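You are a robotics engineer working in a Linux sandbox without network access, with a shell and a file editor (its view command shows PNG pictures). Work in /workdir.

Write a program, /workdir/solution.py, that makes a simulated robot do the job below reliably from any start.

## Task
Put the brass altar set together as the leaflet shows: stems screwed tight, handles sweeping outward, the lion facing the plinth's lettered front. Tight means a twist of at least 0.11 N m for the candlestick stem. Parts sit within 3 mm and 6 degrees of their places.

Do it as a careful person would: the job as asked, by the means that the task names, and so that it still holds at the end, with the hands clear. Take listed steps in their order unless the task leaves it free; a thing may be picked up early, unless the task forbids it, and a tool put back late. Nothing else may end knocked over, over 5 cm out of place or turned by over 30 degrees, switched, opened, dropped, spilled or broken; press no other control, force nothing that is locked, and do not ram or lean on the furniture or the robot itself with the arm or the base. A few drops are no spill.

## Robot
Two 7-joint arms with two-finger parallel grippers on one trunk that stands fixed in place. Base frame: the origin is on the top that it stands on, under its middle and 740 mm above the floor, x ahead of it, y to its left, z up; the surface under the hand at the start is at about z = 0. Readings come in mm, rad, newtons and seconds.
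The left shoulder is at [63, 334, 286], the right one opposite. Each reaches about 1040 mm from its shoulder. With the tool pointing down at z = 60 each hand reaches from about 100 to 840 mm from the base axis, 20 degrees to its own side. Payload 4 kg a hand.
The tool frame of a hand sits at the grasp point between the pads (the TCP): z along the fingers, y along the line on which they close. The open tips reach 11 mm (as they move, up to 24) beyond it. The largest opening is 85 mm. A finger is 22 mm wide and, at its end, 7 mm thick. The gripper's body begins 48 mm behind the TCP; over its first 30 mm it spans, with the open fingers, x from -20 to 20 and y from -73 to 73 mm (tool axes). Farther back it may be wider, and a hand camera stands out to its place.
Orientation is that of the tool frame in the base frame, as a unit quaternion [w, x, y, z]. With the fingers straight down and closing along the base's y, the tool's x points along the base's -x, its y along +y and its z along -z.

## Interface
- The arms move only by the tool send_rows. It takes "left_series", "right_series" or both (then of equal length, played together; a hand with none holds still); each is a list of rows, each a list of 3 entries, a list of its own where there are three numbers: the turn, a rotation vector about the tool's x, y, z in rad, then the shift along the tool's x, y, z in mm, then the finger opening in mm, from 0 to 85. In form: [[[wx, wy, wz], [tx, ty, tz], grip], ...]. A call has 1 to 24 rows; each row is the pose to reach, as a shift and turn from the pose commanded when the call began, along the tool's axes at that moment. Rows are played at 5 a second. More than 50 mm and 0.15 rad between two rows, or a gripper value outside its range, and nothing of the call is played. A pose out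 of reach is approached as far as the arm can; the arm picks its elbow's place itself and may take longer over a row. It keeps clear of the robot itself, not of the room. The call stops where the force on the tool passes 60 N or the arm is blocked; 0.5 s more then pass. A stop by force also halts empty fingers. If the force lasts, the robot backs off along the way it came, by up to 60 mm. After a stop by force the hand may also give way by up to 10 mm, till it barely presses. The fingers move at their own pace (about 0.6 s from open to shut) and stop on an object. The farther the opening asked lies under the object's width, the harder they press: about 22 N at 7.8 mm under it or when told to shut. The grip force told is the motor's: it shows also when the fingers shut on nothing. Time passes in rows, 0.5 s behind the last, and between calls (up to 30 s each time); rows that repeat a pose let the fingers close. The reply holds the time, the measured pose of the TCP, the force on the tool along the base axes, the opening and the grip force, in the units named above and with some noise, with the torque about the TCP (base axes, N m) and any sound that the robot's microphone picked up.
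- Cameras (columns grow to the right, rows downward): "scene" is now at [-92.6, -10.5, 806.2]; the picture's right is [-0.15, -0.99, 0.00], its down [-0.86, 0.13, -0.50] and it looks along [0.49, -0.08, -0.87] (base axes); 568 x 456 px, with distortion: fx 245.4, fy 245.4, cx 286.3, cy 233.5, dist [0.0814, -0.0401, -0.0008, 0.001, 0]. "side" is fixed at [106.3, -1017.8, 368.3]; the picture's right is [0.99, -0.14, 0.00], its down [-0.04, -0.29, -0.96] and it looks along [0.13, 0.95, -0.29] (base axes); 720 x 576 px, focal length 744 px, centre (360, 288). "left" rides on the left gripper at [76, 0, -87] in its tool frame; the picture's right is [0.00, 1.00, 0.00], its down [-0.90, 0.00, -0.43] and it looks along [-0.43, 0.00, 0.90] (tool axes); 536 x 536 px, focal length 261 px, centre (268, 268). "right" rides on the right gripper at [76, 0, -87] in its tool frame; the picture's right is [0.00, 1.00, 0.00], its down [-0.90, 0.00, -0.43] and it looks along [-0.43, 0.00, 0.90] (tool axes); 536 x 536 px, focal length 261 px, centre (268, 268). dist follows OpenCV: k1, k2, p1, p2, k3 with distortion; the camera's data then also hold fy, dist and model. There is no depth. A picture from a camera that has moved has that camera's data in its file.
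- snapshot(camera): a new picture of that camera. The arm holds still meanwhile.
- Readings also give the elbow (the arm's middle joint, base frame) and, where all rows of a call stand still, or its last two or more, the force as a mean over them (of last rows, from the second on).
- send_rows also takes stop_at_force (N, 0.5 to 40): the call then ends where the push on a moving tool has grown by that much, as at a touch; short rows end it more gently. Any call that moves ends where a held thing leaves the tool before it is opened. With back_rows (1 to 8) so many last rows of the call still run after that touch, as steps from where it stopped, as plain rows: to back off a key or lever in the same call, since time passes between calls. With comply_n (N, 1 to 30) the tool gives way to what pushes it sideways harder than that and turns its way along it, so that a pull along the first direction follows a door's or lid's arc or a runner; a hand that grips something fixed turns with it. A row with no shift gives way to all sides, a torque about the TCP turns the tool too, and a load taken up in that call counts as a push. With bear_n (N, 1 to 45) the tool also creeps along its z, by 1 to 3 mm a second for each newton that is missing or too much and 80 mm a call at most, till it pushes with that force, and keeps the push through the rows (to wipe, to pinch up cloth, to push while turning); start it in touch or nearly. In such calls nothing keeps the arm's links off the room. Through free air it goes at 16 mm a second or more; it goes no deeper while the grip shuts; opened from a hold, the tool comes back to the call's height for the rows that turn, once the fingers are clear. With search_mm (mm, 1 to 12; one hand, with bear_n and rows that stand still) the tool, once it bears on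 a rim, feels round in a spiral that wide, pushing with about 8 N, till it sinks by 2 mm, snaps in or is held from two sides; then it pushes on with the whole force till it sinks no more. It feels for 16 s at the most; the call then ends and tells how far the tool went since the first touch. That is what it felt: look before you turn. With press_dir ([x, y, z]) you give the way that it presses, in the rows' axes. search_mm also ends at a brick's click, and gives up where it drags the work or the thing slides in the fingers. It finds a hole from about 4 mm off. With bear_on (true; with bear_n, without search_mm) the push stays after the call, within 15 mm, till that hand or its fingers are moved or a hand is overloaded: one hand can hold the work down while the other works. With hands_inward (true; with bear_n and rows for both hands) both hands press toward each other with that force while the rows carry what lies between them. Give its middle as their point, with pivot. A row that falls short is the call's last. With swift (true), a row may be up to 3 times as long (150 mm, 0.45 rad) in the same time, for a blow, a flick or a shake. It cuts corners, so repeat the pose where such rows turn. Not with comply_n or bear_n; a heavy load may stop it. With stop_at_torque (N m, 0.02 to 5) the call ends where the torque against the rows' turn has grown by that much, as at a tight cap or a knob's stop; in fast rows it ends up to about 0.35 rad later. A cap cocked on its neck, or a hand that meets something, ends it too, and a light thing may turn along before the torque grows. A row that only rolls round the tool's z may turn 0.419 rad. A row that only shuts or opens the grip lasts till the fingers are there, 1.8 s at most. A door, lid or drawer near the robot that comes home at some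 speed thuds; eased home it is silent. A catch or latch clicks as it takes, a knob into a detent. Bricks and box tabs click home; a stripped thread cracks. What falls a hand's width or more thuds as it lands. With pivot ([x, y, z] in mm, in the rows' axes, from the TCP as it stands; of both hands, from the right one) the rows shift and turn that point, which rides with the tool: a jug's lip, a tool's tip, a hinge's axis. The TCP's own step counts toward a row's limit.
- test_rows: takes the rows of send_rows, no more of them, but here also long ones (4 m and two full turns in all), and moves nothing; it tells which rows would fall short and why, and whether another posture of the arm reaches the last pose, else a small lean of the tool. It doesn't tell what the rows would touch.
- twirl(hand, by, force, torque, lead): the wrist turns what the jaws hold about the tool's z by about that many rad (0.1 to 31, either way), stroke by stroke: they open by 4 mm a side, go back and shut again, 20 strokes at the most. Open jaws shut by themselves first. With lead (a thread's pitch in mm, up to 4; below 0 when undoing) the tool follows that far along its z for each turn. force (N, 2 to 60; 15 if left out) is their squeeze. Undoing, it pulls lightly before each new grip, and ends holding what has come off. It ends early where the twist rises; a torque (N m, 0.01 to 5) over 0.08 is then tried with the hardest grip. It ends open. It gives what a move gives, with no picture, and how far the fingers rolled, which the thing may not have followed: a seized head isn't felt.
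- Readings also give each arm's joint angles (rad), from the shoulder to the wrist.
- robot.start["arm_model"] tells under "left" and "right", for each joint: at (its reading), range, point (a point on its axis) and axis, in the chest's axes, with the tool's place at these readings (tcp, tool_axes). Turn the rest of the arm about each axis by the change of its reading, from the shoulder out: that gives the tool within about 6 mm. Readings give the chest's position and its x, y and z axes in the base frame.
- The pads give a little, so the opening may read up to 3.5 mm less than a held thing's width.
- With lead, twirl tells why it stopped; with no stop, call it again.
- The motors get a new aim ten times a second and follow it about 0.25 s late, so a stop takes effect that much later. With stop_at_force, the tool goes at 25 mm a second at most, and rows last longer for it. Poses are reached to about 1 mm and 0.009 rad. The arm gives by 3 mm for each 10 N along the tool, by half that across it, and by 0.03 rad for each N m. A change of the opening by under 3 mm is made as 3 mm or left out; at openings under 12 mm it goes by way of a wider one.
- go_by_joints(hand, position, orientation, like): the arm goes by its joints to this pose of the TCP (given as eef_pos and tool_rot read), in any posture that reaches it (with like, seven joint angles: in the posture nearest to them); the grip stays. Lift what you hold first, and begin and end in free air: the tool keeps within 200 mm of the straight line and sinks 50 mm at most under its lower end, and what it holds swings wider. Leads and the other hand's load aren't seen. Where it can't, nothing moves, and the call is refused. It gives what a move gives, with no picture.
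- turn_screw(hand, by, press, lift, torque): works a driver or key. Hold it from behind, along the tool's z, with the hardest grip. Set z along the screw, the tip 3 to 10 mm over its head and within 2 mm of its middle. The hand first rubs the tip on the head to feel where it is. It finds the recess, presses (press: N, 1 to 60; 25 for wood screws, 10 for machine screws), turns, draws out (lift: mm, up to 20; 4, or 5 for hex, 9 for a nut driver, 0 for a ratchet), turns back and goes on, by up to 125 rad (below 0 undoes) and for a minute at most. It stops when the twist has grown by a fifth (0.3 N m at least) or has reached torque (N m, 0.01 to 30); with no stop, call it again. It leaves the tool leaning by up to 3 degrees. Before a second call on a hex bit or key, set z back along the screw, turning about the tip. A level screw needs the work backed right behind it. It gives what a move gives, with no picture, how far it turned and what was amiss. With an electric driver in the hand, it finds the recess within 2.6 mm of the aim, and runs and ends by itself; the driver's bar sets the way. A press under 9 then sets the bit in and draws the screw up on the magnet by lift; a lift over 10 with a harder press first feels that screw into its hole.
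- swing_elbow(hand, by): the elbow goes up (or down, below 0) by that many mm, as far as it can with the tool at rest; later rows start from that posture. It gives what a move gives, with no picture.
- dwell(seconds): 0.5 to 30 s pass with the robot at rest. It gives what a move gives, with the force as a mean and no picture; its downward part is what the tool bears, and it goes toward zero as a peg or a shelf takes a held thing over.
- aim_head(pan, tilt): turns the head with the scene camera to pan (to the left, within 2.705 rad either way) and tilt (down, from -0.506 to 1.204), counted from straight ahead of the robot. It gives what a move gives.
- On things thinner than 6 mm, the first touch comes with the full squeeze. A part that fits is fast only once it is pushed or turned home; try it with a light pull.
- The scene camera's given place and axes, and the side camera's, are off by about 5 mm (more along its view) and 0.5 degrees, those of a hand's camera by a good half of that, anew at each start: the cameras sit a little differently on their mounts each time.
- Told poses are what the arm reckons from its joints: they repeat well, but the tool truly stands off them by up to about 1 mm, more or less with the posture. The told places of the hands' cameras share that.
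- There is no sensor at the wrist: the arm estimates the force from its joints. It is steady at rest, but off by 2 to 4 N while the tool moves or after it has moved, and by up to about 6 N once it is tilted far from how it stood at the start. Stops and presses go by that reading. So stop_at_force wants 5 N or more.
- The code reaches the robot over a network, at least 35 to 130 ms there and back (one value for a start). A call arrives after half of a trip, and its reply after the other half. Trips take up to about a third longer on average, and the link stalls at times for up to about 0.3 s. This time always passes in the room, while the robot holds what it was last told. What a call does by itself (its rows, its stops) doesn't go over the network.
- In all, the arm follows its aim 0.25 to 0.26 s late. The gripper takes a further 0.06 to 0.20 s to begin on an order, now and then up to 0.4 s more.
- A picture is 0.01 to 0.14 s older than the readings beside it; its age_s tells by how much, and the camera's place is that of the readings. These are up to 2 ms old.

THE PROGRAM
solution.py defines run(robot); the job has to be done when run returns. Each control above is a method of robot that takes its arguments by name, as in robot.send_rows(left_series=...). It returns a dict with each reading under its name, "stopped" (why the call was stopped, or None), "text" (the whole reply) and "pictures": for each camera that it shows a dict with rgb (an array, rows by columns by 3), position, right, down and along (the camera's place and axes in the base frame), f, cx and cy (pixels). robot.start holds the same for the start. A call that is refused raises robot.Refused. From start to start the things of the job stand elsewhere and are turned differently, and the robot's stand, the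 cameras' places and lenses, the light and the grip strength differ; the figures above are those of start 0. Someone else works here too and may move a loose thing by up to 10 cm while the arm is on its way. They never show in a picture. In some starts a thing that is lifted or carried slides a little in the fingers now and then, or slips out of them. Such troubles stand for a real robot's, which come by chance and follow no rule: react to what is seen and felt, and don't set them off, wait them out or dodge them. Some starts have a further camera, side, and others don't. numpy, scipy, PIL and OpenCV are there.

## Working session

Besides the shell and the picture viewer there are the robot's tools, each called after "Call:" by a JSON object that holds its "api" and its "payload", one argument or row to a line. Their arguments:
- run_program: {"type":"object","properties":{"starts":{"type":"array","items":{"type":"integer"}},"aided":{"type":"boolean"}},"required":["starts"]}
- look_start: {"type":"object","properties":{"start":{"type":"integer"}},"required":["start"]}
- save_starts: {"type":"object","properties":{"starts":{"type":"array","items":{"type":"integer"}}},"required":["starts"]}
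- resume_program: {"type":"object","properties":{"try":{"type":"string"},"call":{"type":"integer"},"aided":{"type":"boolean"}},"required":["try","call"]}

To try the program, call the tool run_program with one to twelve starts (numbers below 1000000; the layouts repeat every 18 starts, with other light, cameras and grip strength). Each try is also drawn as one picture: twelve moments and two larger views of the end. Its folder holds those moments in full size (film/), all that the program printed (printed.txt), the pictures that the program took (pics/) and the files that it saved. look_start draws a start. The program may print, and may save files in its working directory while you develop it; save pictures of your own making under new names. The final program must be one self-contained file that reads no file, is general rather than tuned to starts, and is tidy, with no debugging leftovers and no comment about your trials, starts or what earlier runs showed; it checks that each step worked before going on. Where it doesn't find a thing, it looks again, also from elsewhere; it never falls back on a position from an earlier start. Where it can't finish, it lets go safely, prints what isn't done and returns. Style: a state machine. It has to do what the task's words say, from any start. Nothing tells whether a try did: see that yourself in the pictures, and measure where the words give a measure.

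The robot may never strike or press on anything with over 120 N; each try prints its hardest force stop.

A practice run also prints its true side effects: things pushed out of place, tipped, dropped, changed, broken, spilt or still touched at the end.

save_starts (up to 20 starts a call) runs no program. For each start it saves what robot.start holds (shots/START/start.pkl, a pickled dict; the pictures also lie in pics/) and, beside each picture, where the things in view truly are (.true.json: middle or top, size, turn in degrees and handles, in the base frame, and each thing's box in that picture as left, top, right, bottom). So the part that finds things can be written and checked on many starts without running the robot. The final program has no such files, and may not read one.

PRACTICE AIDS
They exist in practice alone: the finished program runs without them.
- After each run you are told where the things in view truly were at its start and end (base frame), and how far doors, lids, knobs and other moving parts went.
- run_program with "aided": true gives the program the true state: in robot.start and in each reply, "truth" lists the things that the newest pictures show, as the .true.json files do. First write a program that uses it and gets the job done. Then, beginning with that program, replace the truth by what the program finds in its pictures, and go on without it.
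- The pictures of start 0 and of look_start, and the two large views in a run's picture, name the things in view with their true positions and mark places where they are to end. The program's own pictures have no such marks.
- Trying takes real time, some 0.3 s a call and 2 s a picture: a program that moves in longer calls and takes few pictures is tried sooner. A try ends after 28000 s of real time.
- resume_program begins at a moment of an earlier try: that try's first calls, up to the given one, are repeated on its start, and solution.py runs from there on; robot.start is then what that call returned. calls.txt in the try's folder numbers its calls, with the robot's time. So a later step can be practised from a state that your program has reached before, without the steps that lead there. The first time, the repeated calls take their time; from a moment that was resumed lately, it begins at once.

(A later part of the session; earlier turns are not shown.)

```bash
cd /workdir && cat src/e_motion.py dev/env.py dev/guard.py dev/mont.py tools_list.py
```

```text
# ---------------------------------------------------------------- obstacles and arms

class Setback(Exception):
    """A step didn't go as it should; the part is looked for and taken again."""


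def column(x, y, radius, height):
    a, z = np.meshgrid(np.arange(0, 2 * np.pi, 16 / radius), np.arange(0, height, 16))
    return np.c_[x + radius * np.cos(a.ravel()), y + radius * np.sin(a.ravel()), z.ravel()]


class Gripper:
    """The hand at one opening, with what it holds, for measuring gaps to clouds of points."""

    def __init__(self, opening, load=None):
        boxes = hand_boxes(opening)
        if load is not None:
            boxes.append((load.T @ pose(load.shape.middle), (load.shape.high - load.shape.low) / 2))
        self.frames = np.array([T for T, _ in boxes])
        self.halves = np.array([half for _, half in boxes])
        signs = np.array(list(itertools.product((-1, 1), repeat=3)))
        self.corners = np.vstack([place(T, signs * half) for T, half in boxes])
        self.low, self.high = self.corners.min(0), self.corners.max(0)

    def gap(self, tool, cloud, limit=25.0):
        """The smallest gap to the points, up to limit."""
        local = place(inverse(tool), cloud)
        local = local[((local > self.low - limit) & (local < self.high + limit)).all(1)]
        if not len(local):
            return limit
        inside = (local[None] - self.frames[:, None, :3, 3]) @ self.frames[:, :3, :3]
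        return min(limit, norm(np.maximum(np.abs(inside) - self.halves[:, None], 0)).min())

    def lowest(self, tool):
        return (self.corners @ tool[2, :3]).min() + tool[2, 3]


def swing(start, end):
    """The shortest turn that takes one direction to another."""
    axis = np.cross(start, end)
    return Rotation.from_rotvec(unit(axis) * np.arctan2(norm(axis), start @ end)).as_matrix()


class Arm:
    """One arm: its readings, its reach, and the calls that move it."""

    def __init__(self, robot, name):
        self.robot, self.name = robot, name
        model, chest = robot.start["arm_model"][name], np.array(robot.start["chest position"])
        joints = np.array(model["point"])
        self.shoulder = chest + [*joints[0, :2], joints[1, 2]]
        self.upper, self.fore, self.wrist = norm(np.diff([*joints[[1, 3, 5]], model["tcp"]], axis=0))
        self.roll_sign = np.sign(np.dot(model["axis"][6], model["tool_axes"][2]))
        self.side = np.sign(self.shoulder[1])
        self.read(robot.start)
        self.aim, self.opening = self.tool, 85.0
        self.mount, self.offsets, self.load, self.parked = np.eye(4), [], None, False

    def read(self, reply):
        def value(key):
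            return np.array(reply[f"{self.name}_{key}"], float)

        self.tool = pose(value("eef_pos"), Rotation.from_quat(np.roll(value("tool_rot"), -1)).as_matrix())
        self.joints, self.elbow, self.force, self.torque = map(value, ("joint angles", "elbow", "force", "torque"))
        self.width, self.squeeze = float(value("gripper_width")), float(value("grip_force"))
        self.stopped = reply["stopped"]
        self.short = any("out of reach" in key for key in reply)

    def look(self):
        """A picture from the hand's camera. Its pose also gives the tool's more finely than the readings do."""
        picture = self.robot.snapshot(camera=self.name)["pictures"][self.name]
        self.offsets.append(picture["position"] - (self.tool @ CAMERA)[:3, 3])
        picture = dict(picture, position=picture["position"] - np.median(self.offsets, axis=0))
        self.tool = camera_pose(picture) @ inverse(CAMERA)
        return View(picture, self.mount, hand_screens(self.tool, self.width))

    def rows(self, poses, opening):
        steps = [inverse(self.aim) @ T for T in poses]
        return {f"{self.name}_series": [[turn_of(T).tolist(), T[:3, 3].tolist(), float(opening)] for T in steps]}

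    def play(self, poses, opening=None, **options):
        """Send one call of rows; tells whether it ran to its end."""
        self.opening = self.opening if opening is None else opening
        self.parked = False
        reply = self.robot.send_rows(**self.rows(poses, self.opening), **options)
        self.read(reply)
        yielded = "now the measured one" in reply["text"] or self.short or self.stopped
        self.aim = self.tool if yielded or distance(self.tool, poses[-1]) > 6 else poses[-1]
        return not (self.stopped or self.short)

    def follow(self, path, step=40.0, turn=0.13, **options):
        """Go through poses in even rows; tells whether the last was reached without a stop."""
        poses = subdivide([self.aim, *path], step, turn)
        return all(self.play(poses[i:i + 22], **options) for i in range(0, len(poses), 22))

    def set_fingers(self, opening):
        self.play([self.aim] * 5, float(np.clip(opening, 0, 85)))

    def can_follow(self, path):
        """Ask the controller whether it would get through these poses."""
        poses = [path[i] for i in np.unique(np.linspace(0, len(path) - 1, 24).round().astype(int))]
        try:
            return "fall short" not in self.robot.test_rows(**self.rows(poses, self.opening))["text"]
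        except self.robot.Refused:
            return False

    def posture(self, position, way):
        """With the elbow up: the wrist's span from the shoulder, the elbow, the wrist's bend and the unrolled tool."""
        wrist = position - self.wrist * way
        span = norm(wrist - self.shoulder)
        out = (wrist - self.shoulder) / span
        across = unit(np.cross(out, UP))
        along = np.clip((self.upper ** 2 - self.fore ** 2 + span ** 2) / (2 * span), -self.upper, self.upper)
        elbow = self.shoulder + along * out + np.sqrt(self.upper ** 2 - along ** 2) * np.cross(across, out)
        forearm = unit(wrist - elbow)
        frame = swing(forearm, way) @ np.column_stack([np.cross(across, forearm), across, forearm])
        return span, elbow, np.arccos(np.clip(forearm @ way, -1, 1)), frame

    def roll(self, tool):
        """How far the wrist is rolled from the middle of its range."""
        return yaw_of(self.posture(tool[:3, 3], tool[:3, 2])[3].T @ tool[:3, :3])

    def strain(self, tool):
        """A cost for nearing the arm's limits; infinite beyond them."""
        span, _, bend, frame = self.posture(tool[:3, 3], tool[:3, 2])
        if not (252 < span < self.upper + self.fore - 8 and bend < 1.98):
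            return np.inf
        excess = np.array([(285 - span) / 40, (span - 680) / 50, (0.35 - bend) / 0.35, (bend - 1.8) / 0.2,
                           (abs(yaw_of(frame.T @ tool[:3, :3])) - 2.3) / 0.5])
        return (np.maximum(excess, 0) ** 2).sum()

    def arc(self, start, end, start_roll=None, bow=0.0):
        """Poses from start to end that lead the wrist round the shoulder and keep its roll within range."""
        def polar(T):
            x, y, _ = T[:3, 3] - self.wrist * T[:3, 2] - self.shoulder
            return np.array([np.hypot(x, y), np.arctan2(y, x), T[2, 3], self.roll(T)])

        a, b = polar(start), polar(end)
        if start_roll is not None:
            a[3] = start_roll + wrap(a[3] - start_roll)
        tilt = Rotation.from_matrix(swing(start[:3, 2], end[:3, 2])).as_rotvec()
        count = int(max(distance(start, end) / 35, abs(b[3] - a[3]) / 0.2, abs(b[1] - a[1]) / 0.12, norm(tilt) / 0.12)) + 1
        poses = []
        for t in np.arange(1, count) / count:
            radius, bearing, height, roll = a + t * (b - a) - [bow * np.sin(np.pi * t), 0, 0, 0]
            way = Rotation.from_rotvec(t * tilt).apply(start[:3, 2])
            position = self.shoulder + [radius * np.cos(bearing), radius * np.sin(bearing), 0] + self.wrist * way
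            position[2] = height
            poses.append(pose(position, self.posture(position, way)[3]) @ spin(z=roll))
        return poses + [end]

    def raise_elbow(self):
        """Keep the arm's links high above the table."""
        lack = self.posture(self.tool[:3, 3], self.tool[:3, 2])[1][2] - self.elbow[2]
        if lack > 70:
            try:
                self.read(self.robot.swing_elbow(hand=self.name, by=float(lack)))
                self.aim = self.tool
            except self.robot.Refused:
                pass


def subdivide(path, step, turn):
    """The poses of a path after its first, with more put in so that no step is too long."""
    poses = []
    for A, B in zip(path, path[1:]):
        rotation = turn_of(inverse(A) @ B)
        count = int(max(distance(A, B) / step, norm(rotation) / turn)) + 1
        poses += [pose(A[:3, 3] + t * (B - A)[:3, 3], (A @ pose(turn=t * rotation))[:3, :3])
                  for t in np.arange(1, count + 1) / count]
    return poses


def raised(T, height):
    return shift(z=max(0.0, height - T[2, 3])) @ T


def routes(arm, start, end, gripper, cloud, start_roll=None, margin=15.0):
    """Free paths from start to end: up, round the shoulder and down, the lowest first."""
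    least = min(margin, gripper.gap(start, cloud) - 0.5, gripper.gap(end, cloud) - 0.5)
    floor = min(start[2, 3], end[2, 3])
    for height, bow in itertools.product([floor, *np.arange(floor // 50 * 50 + 50, 440, 50)], (0, 90, -90)):
        A, B = raised(start, height), raised(end, height)
        if bow and distance(A, B) < 120:
            continue
        up, over, down = subdivide([start, A], 25, 1), arm.arc(A, B, start_roll, bow), subdivide([B, end], 25, 1)
        if (all(np.isfinite(arm.strain(T)) for T in over) and
                all(gripper.gap(T, cloud) >= max(least, 1) for T in up + down) and
                all(gripper.gap(T, cloud) >= (margin if distance(start, end) > 60 else max(least, 1))
                    and gripper.lowest(T) > min(margin, gripper.lowest(start), gripper.lowest(end)) - 1
                    for T in over[:-1])):
            yield [A, *over, end]

import glob,pickle,json,os,sys
def load(*extra,only=None):
    g={}
    for f in (only or sorted(glob.glob('/workdir/src/*.py')))+list(extra): exec(compile(open(f).read(),f,'exec'),g)
    return g
def overlay(g,view,things,s=4,pad=12,others=(),reach=1.5,box=None):
    np=g['np'];cv2=g['cv2']
    pts=np.vstack([view.project(g['place'](t.T,t.shape.points))[0] for t in things])
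    lo=np.clip(pts.min(0)-pad,0,view.size-8).astype(int); hi=np.clip(pts.max(0)+pad,lo+8,view.size).astype(int)
    if box: s=min(s,box/max(hi-lo))
    im=np.clip(view.colour[lo[1]:hi[1],lo[0]:hi[0],::-1]*215,0,255).astype('u1')
    im=cv2.resize(im,None,fx=s,fy=s,interpolation=cv2.INTER_CUBIC)
    for t in things:
        idx=view.edges(t,[o for o in list(others)+list(things) if o is not t],gap=1.5)
        if len(idx)==0: continue
        P,m,_,w=view.match(t,idx,reach)
        for u,mm,ww in zip(view.project(P)[0],m,w):
            c=(0,255,0) if abs(mm)<0.8 and ww>0.3 else (255,0,255)
            cv2.circle(im,tuple(((u-lo+0.5)*s-0.5).round().astype(int)),1 if s>2.5 else 0,c,-1)
    return im
def tile(ims,out,width=1600):
    import numpy as np,cv2
    rows=[[]];w=0
    for i in ims:
        if w+i.shape[1]>width and rows[-1]: rows.append([]);w=0
        rows[-1].append(i);w+=i.shape[1]
    R=[]
    for r in rows:
        H=max(i.shape[0] for i in r); a=np.hstack([cv2.copyMakeBorder(i,0,H-i.shape[0],0,0,0) for i in r]); R.append(a)
    W=max(a.shape[1] for a in R)
    cv2.imwrite(out,np.vstack([cv2.copyMakeBorder(a,0,0,0,W-a.shape[1],0) for a in R]))

import time as _time
class _Stop(BaseException): pass
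class _Guard:
    def __init__(s,r,calls,secs): s._r=r; s._n=0; s._t=_time.time(); s._calls=calls; s._secs=secs; s.start=r.start; s.Refused=r.Refused
    def __getattr__(s,k):
        f=getattr(s._r,k)
        def call(*a,**kw):
            s._n+=1
            if s._n>s._calls or _time.time()-s._t>s._secs: raise _Stop(f'WATCHDOG after {s._n} calls')
            return f(*a,**kw)
        return call
_run=run
def run(robot):
    import signal,threading
    g=_Guard(robot,_CALLS,_SECS)
    def alarm(*a): raise _Stop('WATCHDOG alarm')
    try: signal.signal(signal.SIGALRM,alarm); signal.alarm(_SECS+60)
    except Exception as e: print('no alarm',e)
    try: _run(g)
    except _Stop as e: print(e)
    try: signal.alarm(0)
    except Exception: pass
    print('real time',round(_time.time()-g._t),'cpu',round(_time.process_time()))
import cv2,numpy as np,pickle,glob,sys
def mont(fs,out,cols=3,crop=None,scale=1,rot=False,label=True):
    ims=[]
    for f in fs:
        im=pickle.load(open(f,'rb'))['pic']['rgb'][:,:,::-1] if f.endswith('pkl') else cv2.imread(f)
        if crop: im=im[crop[1]:crop[3],crop[0]:crop[2]]
        if rot: im=im[::-1,::-1]
        im=cv2.resize(np.ascontiguousarray(im),None,fx=scale,fy=scale,interpolation=cv2.INTER_CUBIC if scale>=1 else cv2.INTER_AREA)
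        if label: cv2.putText(im,f.split('/')[-1][:-4],(3,14),0,0.5,(0,0,255),1)
        ims.append(im)
    H=max(i.shape[0] for i in ims);W=max(i.shape[1] for i in ims)
    ims=[cv2.copyMakeBorder(i,0,H-i.shape[0],0,W-i.shape[1],0) for i in ims]
    while len(ims)%cols: ims.append(ims[0]*0)
    cv2.imwrite(out,np.vstack([np.hstack(ims[i:i+cols]) for i in range(0,len(ims),cols)]))
import json,pickle,sys,glob,os
import numpy as np
for s in range(18):
    d=pickle.load(open(f'shots/{s}/start.pkl','rb'))
    T={}
    th=json.load(open(f'shots/{s}/pics/000_scene.true.json'))['things']
    print('=== start',s,'L',d['left_eef_pos'],d['left_tool_rot'],'R',d['right_eef_pos'],d['right_tool_rot'],d['head pan, tilt'],d['chest position'],list(d['pictures']), d['pictures']['scene']['f'],d['pictures']['left']['f'],d['pictures']['scene']['position'])
    for t in th:
        if 'size' in t: print('   ',t['name'],t['centre'],t['size'],t['yaw'],t['tilt'],t['foot_top_z'])
```

View /workdir/start0/pics/000_scene.png

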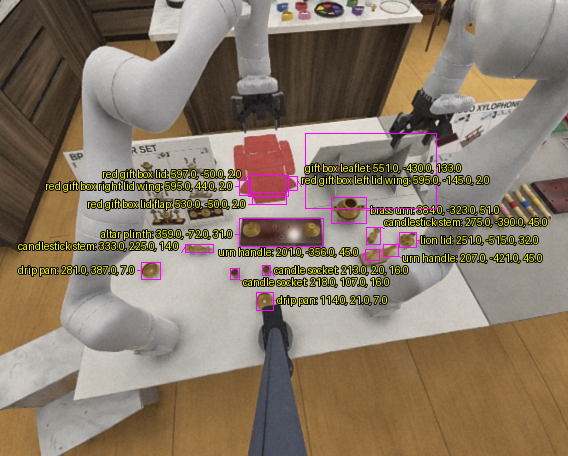

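```bash
cd /workdir && python3 tools_list.py | grep -v mooncake | cut -c1-200 | head -150; ls runs/003_start9 runs/004_start2 runs/005_start9 | head -150
```

```text
=== start 0 L [542.0, -40.1, 323.0] [0.0, 0.0, 1.0, 0.0] R [416.6, -455.3, 313.2] [0.002, -0.002, 1.0, 0.0] [-0.155, 1.051] [0.0, 0.0, 285.8] ['scene', 'right', 'left', 'side'] 245.4 261.3 [-92.6 -10.
    altar plinth [359.0, -72.0, 31.0] [300.0, 110.0, 61.0] -99.0 0 [0.0, 61.0]
    brass urn [384.0, -323.0, 51.0] [118.0, 84.0, 102.0] 82.0 0 [0.0, 102.0]
    urn handle [201.0, -356.0, 45.0] [34.0, 12.0, 72.0] -85.0 0 [9.0, 81.0]
    urn handle [207.0, -421.0, 45.0] [34.0, 12.0, 72.0] -85.0 0 [9.0, 81.0]
    lion lid [251.0, -515.0, 32.0] [53.0, 53.0, 63.0] -164.0 0 [0.0, 63.0]
    drip pan [114.0, 21.0, 7.0] [54.0, 54.0, 13.0] -19.0 0 [0.0, 13.0]
    candle socket [213.0, 2.0, 16.0] [24.0, 24.0, 31.0] -122.0 0 [0.0, 31.0]
    drip pan [281.0, 387.0, 7.0] [54.0, 54.0, 13.0] -90.0 0 [0.0, 13.0]
    candle socket [218.0, 107.0, 16.0] [24.0, 24.0, 31.0] -123.0 0 [0.0, 31.0]
    candlestick stem [333.0, 225.0, 14.0] [28.0, 28.0, 90.0] -103.0 91 [-1.0, 28.0]
    candlestick stem [275.0, -390.0, 45.0] [28.0, 28.0, 90.0] -127.0 0 [0.0, 91.0]
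    gift box leaflet [551.0, -430.0, 133.0] [420.0, 193.0, 265.0] 90.0 0 [0.0, 265.0]
=== start 1 L [485.1, 245.1, 255.5] [0.0, 0.0, 1.0, 0.0] R [440.9, -129.6, 344.5] [0.001, 0.0, 1.0, 0.0] [0.295, 1.162] [0.2, -0.2, 285.7] ['scene', 'right', 'left', 'side'] 282.4 261.3 [-102.4   17.5
    altar plinth [368.0, 109.0, 31.0] [300.0, 110.0, 61.0] -90.0 0 [0.0, 61.0]
    brass urn [369.0, -136.0, 51.0] [118.0, 84.0, 102.0] -72.0 0 [0.0, 102.0]
    urn handle [300.0, -263.0, 45.0] [34.0, 12.0, 72.0] -73.0 0 [9.0, 81.0]
    urn handle [319.0, -325.0, 45.0] [34.0, 12.0, 72.0] -73.0 0 [9.0, 81.0]
    lion lid [263.0, -57.0, 32.0] [53.0, 53.0, 63.0] -178.0 0 [0.0, 63.0]
    drip pan [201.0, 64.0, 7.0] [54.0, 54.0, 13.0] 33.0 0 [0.0, 13.0]
    candle socket [267.0, 236.0, 16.0] [24.0, 24.0, 31.0] 77.0 0 [0.0, 31.0]
    drip pan [273.0, 592.0, 7.0] [54.0, 54.0, 13.0] -147.0 0 [0.0, 13.0]
    candle socket [272.0, 326.0, 16.0] [24.0, 24.0, 31.0] -45.0 0 [0.0, 31.0]
    candlestick stem [274.0, 402.0, 14.0] [28.0, 28.0, 90.0] -27.0 91 [-1.0, 28.0]
    candlestick stem [386.0, -275.0, 45.0] [28.0, 28.0, 90.0] -67.0 0 [0.0, 91.0]
    altar set leaflet [576.0, 477.0, 133.0] [420.0, 193.0, 265.0] -81.0 0 [0.0, 265.0]
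=== start 2 L [477.5, 459.1, 284.2] [0.0, 0.0, 1.0, 0.0] R [373.7, -43.1, 284.8] [0.0, 0.0, 1.0, 0.0] [0.237, 1.087] [-0.1, 0.1, 285.7] ['scene', 'right', 'left', 'side'] 294.1 261.3 [-96.2  15.4 803.
    altar plinth [373.0, 111.0, 31.0] [300.0, 110.0, 61.0] 96.0 0 [0.0, 61.0]
    brass urn [379.0, -145.0, 51.0] [118.0, 84.0, 102.0] -70.0 0 [0.0, 102.0]
    urn handle [251.0, -94.0, 45.0] [34.0, 12.0, 72.0] -76.0 0 [9.0, 81.0]
    urn handle [267.0, -157.0, 45.0] [34.0, 12.0, 72.0] -76.0 0 [9.0, 81.0]
    lion lid [195.0, 60.0, 32.0] [53.0, 53.0, 63.0] -110.0 0 [0.0, 63.0]
    drip pan [422.0, 388.0, 7.0] [54.0, 54.0, 13.0] -176.0 0 [0.0, 13.0]
    candle socket [342.0, 302.0, 16.0] [24.0, 24.0, 31.0] 22.0 0 [0.0, 31.0]
    drip pan [243.0, 541.0, 7.0] [54.0, 54.0, 13.0] 173.0 0 [0.0, 13.0]
    candle socket [287.0, 463.0, 16.0] [24.0, 24.0, 31.0] 166.0 0 [0.0, 31.0]
    candlestick stem [197.0, 287.0, 45.0] [28.0, 28.0, 90.0] -74.0 0 [0.0, 91.0]
    candlestick stem [347.0, -264.0, 45.0] [28.0, 28.0, 90.0] -72.0 0 [0.0, 91.0]
    altar set leaflet [576.0, 464.0, 133.0] [420.0, 193.0, 265.0] -89.0 0 [0.0, 265.0]
    handle stand [259.0, -126.0, 10.0] [120.0, 45.0, 20.0] -76.0 0 [0.0, 20.0]
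    gift box leaflet [551.0, -280.0, 133.0] [420.0, 193.0, 265.0] 90.0 0 [0.0, 265.0]
=== start 3 L [374.9, -29.2, 348.4] [0.0, 0.0, 1.0, 0.0] R [446.3, -570.1, 342.7] [0.0, 0.001, 1.0, 0.0] [-0.096, 1.148] [-0.0, 0.1, 285.9] ['scene', 'right', 'left', 'side'] 284.3 261.3 [-99.1  -5.8 
    altar plinth [310.0, -50.0, 31.0] [300.0, 110.0, 61.0] -90.0 0 [0.0, 61.0]
    brass urn [325.0, -300.0, 51.0] [118.0, 84.0, 102.0] -70.0 0 [0.0, 102.0]
    urn handle [199.0, -373.0, 45.0] [34.0, 12.0, 72.0] -84.0 0 [9.0, 81.0]
    urn handle [206.0, -438.0, 45.0] [34.0, 12.0, 72.0] -84.0 0 [9.0, 81.0]
    lion lid [188.0, -173.0, 32.0] [53.0, 53.0, 63.0] -25.0 0 [0.0, 63.0]
    drip pan [342.0, 191.0, 7.0] [54.0, 54.0, 13.0] -105.0 0 [0.0, 13.0]
    candle socket [194.0, -99.0, 16.0] [24.0, 24.0, 31.0] -128.0 0 [0.0, 31.0]
    drip pan [192.0, 161.0, 7.0] [54.0, 54.0, 13.0] 99.0 0 [0.0, 13.0]
    candle socket [231.0, 375.0, 16.0] [24.0, 24.0, 31.0] 111.0 0 [0.0, 31.0]
    candlestick stem [108.0, 202.0, 14.0] [28.0, 28.0, 90.0] 123.0 91 [-1.0, 28.0]
    candlestick stem [316.0, -410.0, 45.0] [28.0, 28.0, 90.0] -79.0 0 [0.0, 91.0]
    gift box leaflet [501.0, -430.0, 133.0] [420.0, 193.0, 265.0] 90.0 0 [0.0, 265.0]
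    xylophone leaflet [509.0, -870.0, 133.0] [420.0, 193.0, 265.0] -90.0 0 [0.0, 265.0]
=== start 4 L [375.3, -28.9, 347.9] [0.0, 0.0, 1.0, 0.0] R [410.4, -357.8, 330.6] [0.001, 0.002, 1.0, 0.0] [-0.417, 1.03] [0.0, 0.0, 285.7] ['scene', 'right', 'left', 'side'] 272.4 261.3 [-96.4 -28.2 
    altar plinth [349.0, -58.0, 31.0] [300.0, 110.0, 61.0] -96.0 0 [0.0, 61.0]
    brass urn [185.0, -140.0, 51.0] [118.0, 84.0, 102.0] -180.0 0 [0.0, 102.0]
    urn handle [260.0, -339.0, 45.0] [34.0, 12.0, 72.0] -110.0 0 [9.0, 81.0]
    urn handle [238.0, -400.0, 45.0] [34.0, 12.0, 72.0] -110.0 0 [9.0, 81.0]
    lion lid [296.0, -512.0, 32.0] [53.0, 53.0, 63.0] 37.0 0 [0.0, 63.0]
    drip pan [390.0, 183.0, 7.0] [54.0, 54.0, 13.0] -68.0 0 [0.0, 13.0]
    candle socket [482.0, 61.0, 16.0] [24.0, 24.0, 31.0] 22.0 0 [0.0, 31.0]
    drip pan [135.0, 22.0, 7.0] [54.0, 54.0, 13.0] 81.0 0 [0.0, 13.0]
    candle socket [327.0, 216.0, 16.0] [24.0, 24.0, 31.0] 178.0 0 [0.0, 31.0]
    candlestick stem [203.0, 124.0, 14.0] [28.0, 28.0, 90.0] 55.0 91 [-1.0, 28.0]
    candlestick stem [355.0, -316.0, 45.0] [28.0, 28.0, 90.0] -58.0 0 [0.0, 91.0]
    gift box leaflet [551.0, -430.0, 133.0] [420.0, 193.0, 265.0] 90.0 0 [0.0, 265.0]
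    handle stand [249.0, -370.0, 10.0] [120.0, 45.0, 20.0] -110.0 0 [0.0, 20.0]
=== start 5 L [538.8, 70.4, 337.3] [0.0, 0.0, 1.0, 0.0] R [428.8, -468.6, 337.7] [0.0, 0.0, 1.0, -0.001] [-0.147, 1.1] [0.1, 0.0, 285.8] ['scene', 'right', 'left', 'side'] 242.6 261.3 [-96.   -9.4 802
    altar plinth [368.0, -60.0, 31.0] [300.0, 110.0, 61.0] -90.0 0 [0.0, 61.0]
    brass urn [370.0, -311.0, 51.0] [118.0, 84.0, 102.0] -70.0 0 [0.0, 102.0]
    urn handle [226.0, -347.0, 45.0] [34.0, 12.0, 72.0] -90.0 0 [9.0, 81.0]
    urn handle [226.0, -412.0, 45.0] [34.0, 12.0, 72.0] -90.0 0 [9.0, 81.0]
    lion lid [135.0, -60.0, 32.0] [53.0, 53.0, 63.0] 94.0 0 [0.0, 63.0]
    drip pan [318.0, 151.0, 7.0] [54.0, 54.0, 13.0] 16.0 0 [0.0, 13.0]
    candle socket [266.0, -7.0, 16.0] [24.0, 24.0, 31.0] 108.0 0 [0.0, 31.0]
    drip pan [168.0, 19.0, 7.0] [54.0, 54.0, 13.0] -160.0 0 [0.0, 13.0]
    candle socket [140.0, 276.0, 16.0] [24.0, 24.0, 31.0] -62.0 0 [0.0, 31.0]
    candlestick stem [353.0, 228.0, 14.0] [28.0, 28.0, 90.0] -176.0 91 [-1.0, 28.0]
    candlestick stem [363.0, -427.0, 45.0] [28.0, 28.0, 90.0] -104.0 0 [0.0, 91.0]
    gift box leaflet [551.0, -430.0, 133.0] [420.0, 193.0, 265.0] 90.0 0 [0.0, 265.0]
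    altar set leaflet [585.0, 317.0, 133.0] [420.0, 193.0, 265.0] -92.0 0 [0.0, 265.0]
=== start 6 L [542.7, 29.6, 330.4] [0.0, 0.0, 1.0, 0.0] R [436.1, -451.5, 253.9] [0.001, 0.0, 1.0, 0.0] [-0.201, 1.115] [0.1, 0.1, 285.8] ['scene', 'right', 'left', 'side'] 282.6 261.3 [-97.7 -12.7 80
    altar plinth [319.0, -10.0, 31.0] [300.0, 110.0, 61.0] 6.0 0 [0.0, 61.0]
    brass urn [320.0, -200.0, 51.0] [118.0, 84.0, 102.0] -81.0 0 [0.0, 102.0]
    urn handle [164.0, -335.0, 45.0] [34.0, 12.0, 72.0] -85.0 0 [9.0, 81.0]
    urn handle [169.0, -400.0, 45.0] [34.0, 12.0, 72.0] -85.0 0 [9.0, 81.0]
    lion lid [266.0, -509.0, 32.0] [53.0, 53.0, 63.0] -46.0 0 [0.0, 63.0]
    drip pan [314.0, 152.0, 7.0] [54.0, 54.0, 13.0] -13.0 0 [0.0, 13.0]
    candle socket [288.0, 352.0, 16.0] [24.0, 24.0, 31.0] 71.0 0 [0.0, 31.0]
    drip pan [178.0, 159.0, 7.0] [54.0, 54.0, 13.0] -36.0 0 [0.0, 13.0]
    candle socket [438.0, 127.0, 16.0] [24.0, 24.0, 31.0] -75.0 0 [0.0, 31.0]
    candlestick stem [351.0, 270.0, 14.0] [28.0, 28.0, 90.0] -115.0 91 [-1.0, 28.0]
    candlestick stem [319.0, -367.0, 14.0] [28.0, 28.0, 90.0] -128.0 91 [-1.0, 28.0]
    gift box leaflet [551.0, -380.0, 133.0] [420.0, 193.0, 265.0] 90.0 0 [0.0, 265.0]
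=== start 7 L [541.1, -49.4, 300.4] [0.0, 0.001, 1.0, 0.0] R [443.8, -607.9, 280.3] [0.001, -0.001, 1.0, -0.001] [-0.162, 1.077] [0.2, 0.2, 285.8] ['scene', 'right', 'left', 'side'] 281.6 261.3 [-94.4
    altar plinth [360.0, -50.0, 31.0] [300.0, 110.0, 61.0] -90.0 0 [0.0, 61.0]
    brass urn [356.0, -304.0, 51.0] [118.0, 84.0, 102.0] 96.0 0 [0.0, 102.0]
    urn handle [240.0, -412.0, 45.0] [34.0, 12.0, 72.0] -92.0 0 [9.0, 81.0]
    urn handle [238.0, -477.0, 45.0] [34.0, 12.0, 72.0] -92.0 0 [9.0, 81.0]
    lion lid [225.0, -131.0, 32.0] [53.0, 53.0, 63.0] -35.0 0 [0.0, 63.0]
    drip pan [209.0, 326.0, 7.0] [54.0, 54.0, 13.0] 164.0 0 [0.0, 13.0]
    candle socket [148.0, 97.0, 16.0] [24.0, 24.0, 31.0] -87.0 0 [0.0, 31.0]
    drip pan [371.0, 210.0, 7.0] [54.0, 54.0, 13.0] 77.0 0 [0.0, 13.0]
    candle socket [252.0, -1.0, 16.0] [24.0, 24.0, 31.0] -140.0 0 [0.0, 31.0]
    candlestick stem [223.0, 113.0, 14.0] [28.0, 28.0, 90.0] -91.0 91 [-1.0, 28.0]
    candlestick stem [368.0, -424.0, 14.0] [28.0, 28.0, 90.0] -137.0 91 [-1.0, 28.0]
    gift box leaflet [551.0, -430.0, 133.0] [420.0, 193.0, 265.0] 90.0 0 [0.0, 265.0]
=== start 8 L [456.6, 53.3, 247.0] [0.0, 0.0, 1.0, 0.0] R [443.8, -314.0, 252.0] [0.001, 0.001, 1.0, 0.0] [-0.126, 1.044] [0.1, 0.1, 285.8] ['scene', 'right', 'left', 'side'] 273.8 261.3 [-91.9  -8.6 
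    altar plinth [379.0, -105.0, 31.0] [300.0, 110.0, 61.0] 90.0 0 [0.0, 61.0]
    brass urn [153.0, -125.0, 51.0] [118.0, 84.0, 102.0] -10.0 0 [0.0, 102.0]
    urn handle [230.0, -451.0, 45.0] [34.0, 12.0, 72.0] -55.0 0 [9.0, 81.0]
    urn handle [267.0, -505.0, 45.0] [34.0, 12.0, 72.0] -55.0 0 [9.0, 81.0]
    lion lid [485.0, -224.0, 32.0] [53.0, 53.0, 63.0] -88.0 0 [0.0, 63.0]
    drip pan [268.0, -43.0, 7.0] [54.0, 54.0, 13.0] 77.0 0 [0.0, 13.0]
    candle socket [310.0, 350.0, 16.0] [24.0, 24.0, 31.0] 172.0 0 [0.0, 31.0]
    drip pan [245.0, 47.0, 7.0] [54.0, 54.0, 13.0] 161.0 0 [0.0, 13.0]
    candle socket [336.0, 261.0, 16.0] [24.0, 24.0, 31.0] -151.0 0 [0.0, 31.0]
    candlestick stem [277.0, 175.0, 14.0] [28.0, 28.0, 90.0] -149.0 91 [-1.0, 28.0]
    candlestick stem [366.0, -404.0, 14.0] [28.0, 28.0, 90.0] 178.0 91 [-1.0, 28.0]
    gift box leaflet [551.0, -480.0, 133.0] [420.0, 193.0, 265.0] 90.0 0 [0.0, 265.0]
    altar set leaflet [538.0, 279.0, 133.0] [420.0, 193.0, 265.0] -89.0 0 [0.0, 265.0]
=== start 9 L [440.8, 131.1, 339.5] [0.0, -0.001, 1.0, 0.0] R [429.1, -166.4, 325.0] [-0.001, 0.001, 1.0, 0.0] [-0.047, 1.1] [-0.1, 0.0, 285.7] ['scene', 'right', 'left', 'side'] 258.7 261.3 [-95.3  -
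    altar plinth [351.0, -11.0, 31.0] [300.0, 110.0, 61.0] -91.0 0 [0.0, 61.0]
    brass urn [360.0, -262.0, 51.0] [118.0, 84.0, 102.0] 77.0 0 [0.0, 102.0]
    urn handle [187.0, -339.0, 45.0] [34.0, 12.0, 72.0] -63.0 0 [9.0, 81.0]
    urn handle [216.0, -397.0, 45.0] [34.0, 12.0, 72.0] -63.0 0 [9.0, 81.0]
    lion lid [181.0, 12.0, 32.0] [53.0, 53.0, 63.0] -110.0 0 [0.0, 63.0]
    drip pan [484.0, 112.0, 7.0] [54.0, 54.0, 13.0] 180.0 0 [0.0, 13.0]
    candle socket [191.0, 273.0, 16.0] [24.0, 24.0, 31.0] -62.0 0 [0.0, 31.0]
    drip pan [205.0, 99.0, 7.0] [54.0, 54.0, 13.0] 107.0 0 [0.0, 13.0]
    candle socket [210.0, 379.0, 16.0] [24.0, 24.0, 31.0] -96.0 0 [0.0, 31.0]
    candlestick stem [320.0, 241.0, 14.0] [28.0, 28.0, 90.0] -89.0 91 [-1.0, 28.0]
    candlestick stem [367.0, -405.0, 14.0] [28.0, 28.0, 90.0] 114.0 91 [-1.0, 28.0]
    gift box leaflet [551.0, -380.0, 133.0] [420.0, 193.0, 265.0] 90.0 0 [0.0, 265.0]
    altar set leaflet [587.0, 370.0, 133.0] [420.0, 193.0, 265.0] -92.0 0 [0.0, 265.0]
=== start 10 L [543.0, 24.2, 292.9] [0.0, 0.0, 1.0, 0.0] R [430.9, -418.0, 271.1] [0.0, 0.0, 1.0, 0.0] [-0.178, 1.091] [-0.1, 0.1, 285.6] ['scene', 'right', 'left', 'side'] 257.1 261.3 [-95.7 -11.5 80
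    altar plinth [360.0, -100.0, 31.0] [300.0, 110.0, 61.0] -90.0 0 [0.0, 61.0]
    brass urn [375.0, -563.0, 51.0] [118.0, 84.0, 102.0] -3.0 0 [0.0, 102.0]
    urn handle [219.0, -363.0, 45.0] [34.0, 12.0, 72.0] -106.0 0 [9.0, 81.0]
    urn handle [201.0, -426.0, 45.0] [34.0, 12.0, 72.0] -106.0 0 [9.0, 81.0]
    lion lid [196.0, -82.0, 32.0] [53.0, 53.0, 63.0] -21.0 0 [0.0, 63.0]
    drip pan [320.0, 112.0, 7.0] [54.0, 54.0, 13.0] -37.0 0 [0.0, 13.0]
    candle socket [462.0, -70.0, 16.0] [24.0, 24.0, 31.0] -174.0 0 [0.0, 31.0]
    drip pan [288.0, 366.0, 7.0] [54.0, 54.0, 13.0] -157.0 0 [0.0, 13.0]
    candle socket [156.0, 264.0, 16.0] [24.0, 24.0, 31.0] -115.0 0 [0.0, 31.0]
    candlestick stem [198.0, 52.0, 14.0] [28.0, 28.0, 90.0] -124.0 91 [-1.0, 28.0]
    candlestick stem [311.0, -336.0, 14.0] [28.0, 28.0, 90.0] 128.0 91 [-1.0, 28.0]
    gift box leaflet [551.0, -480.0, 133.0] [420.0, 193.0, 265.0] 90.0 0 [0.0, 265.0]
runs/003_start9:
calls.txt
film
film.png
foot_0.0_0.0.pkl
foot_0.7_0.0.pkl
handle_0.0_2.0.pkl
handle_0.7_2.0.pkl
leaf0.pkl
leaf1.pkl
leaf2.pkl
leaf3.pkl
lid_0.0_0.2.pkl
lid_0.0_1.2.pkl
lid_0.8_0.2.pkl
lid_0.8_1.2.pkl
pan_0.0_-0.8.pkl
pan_0.6_-0.8.pkl
pics
plinth_0.0_0.0.pkl
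plinth_0.7_0.0.pkl
printed.txt
sock_0.0_0.0.pkl
solution.py
stem_0.0_0.0.pkl
stem_0.6_0.0.pkl
urn_0.0_0.0.pkl
urn_0.0_1.2.pkl
urn_0.7_0.0.pkl
urn_0.7_1.2.pkl

runs/004_start2:
calls.txt
film
film.png
handle_grip.pkl
handle_held.pkl
handle_pre.pkl
handle_side-0.8.pkl
handle_side-1.6.pkl
handle_side0.0.pkl
handle_under.pkl
lid_grip.pkl
lid_held.pkl
lid_pre.pkl
lid_side-0.8.pkl
lid_side-1.6.pkl
lid_side0.0.pkl
lid_under.pkl
pics
printed.txt
sock_grip.pkl
sock_held.pkl
sock_pre.pkl
sock_side-0.8.pkl
sock_side-1.6.pkl
sock_side0.0.pkl
sock_under.pkl
solution.py
stem_grip.pkl
stem_held.pkl
stem_pre.pkl
stem_side-0.8.pkl
stem_side-1.6.pkl
stem_side0.0.pkl
stem_under.pkl
urn_grip.pkl
urn_held.pkl
urn_pre.pkl
urn_side-0.8.pkl
urn_side-1.6.pkl
urn_side0.0.pkl
urn_under.pkl

runs/005_start9:
film
film.png
hand20_-1.6.pkl
hand20_0.0.pkl
hand50_-1.6.pkl
hand50_0.0.pkl
hand85_-1.6.pkl
hand85_0.0.pkl
lid_grip.pkl
lid_held.pkl
lid_pre.pkl
lid_side-0.8.pkl
lid_side-1.6.pkl
lid_side0.0.pkl
lid_under.pkl
pan_grip.pkl
pan_held.pkl
pan_pre.pkl
pan_side-0.8.pkl
pan_side-1.6.pkl
pan_side0.0.pkl
pan_under.pkl
pics
printed.txt
sock_grip.pkl
sock_held.pkl
sock_pre.pkl
sock_side-0.8.pkl
sock_side-1.6.pkl
sock_side0.0.pkl
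sock_under.pkl
solution.py
```

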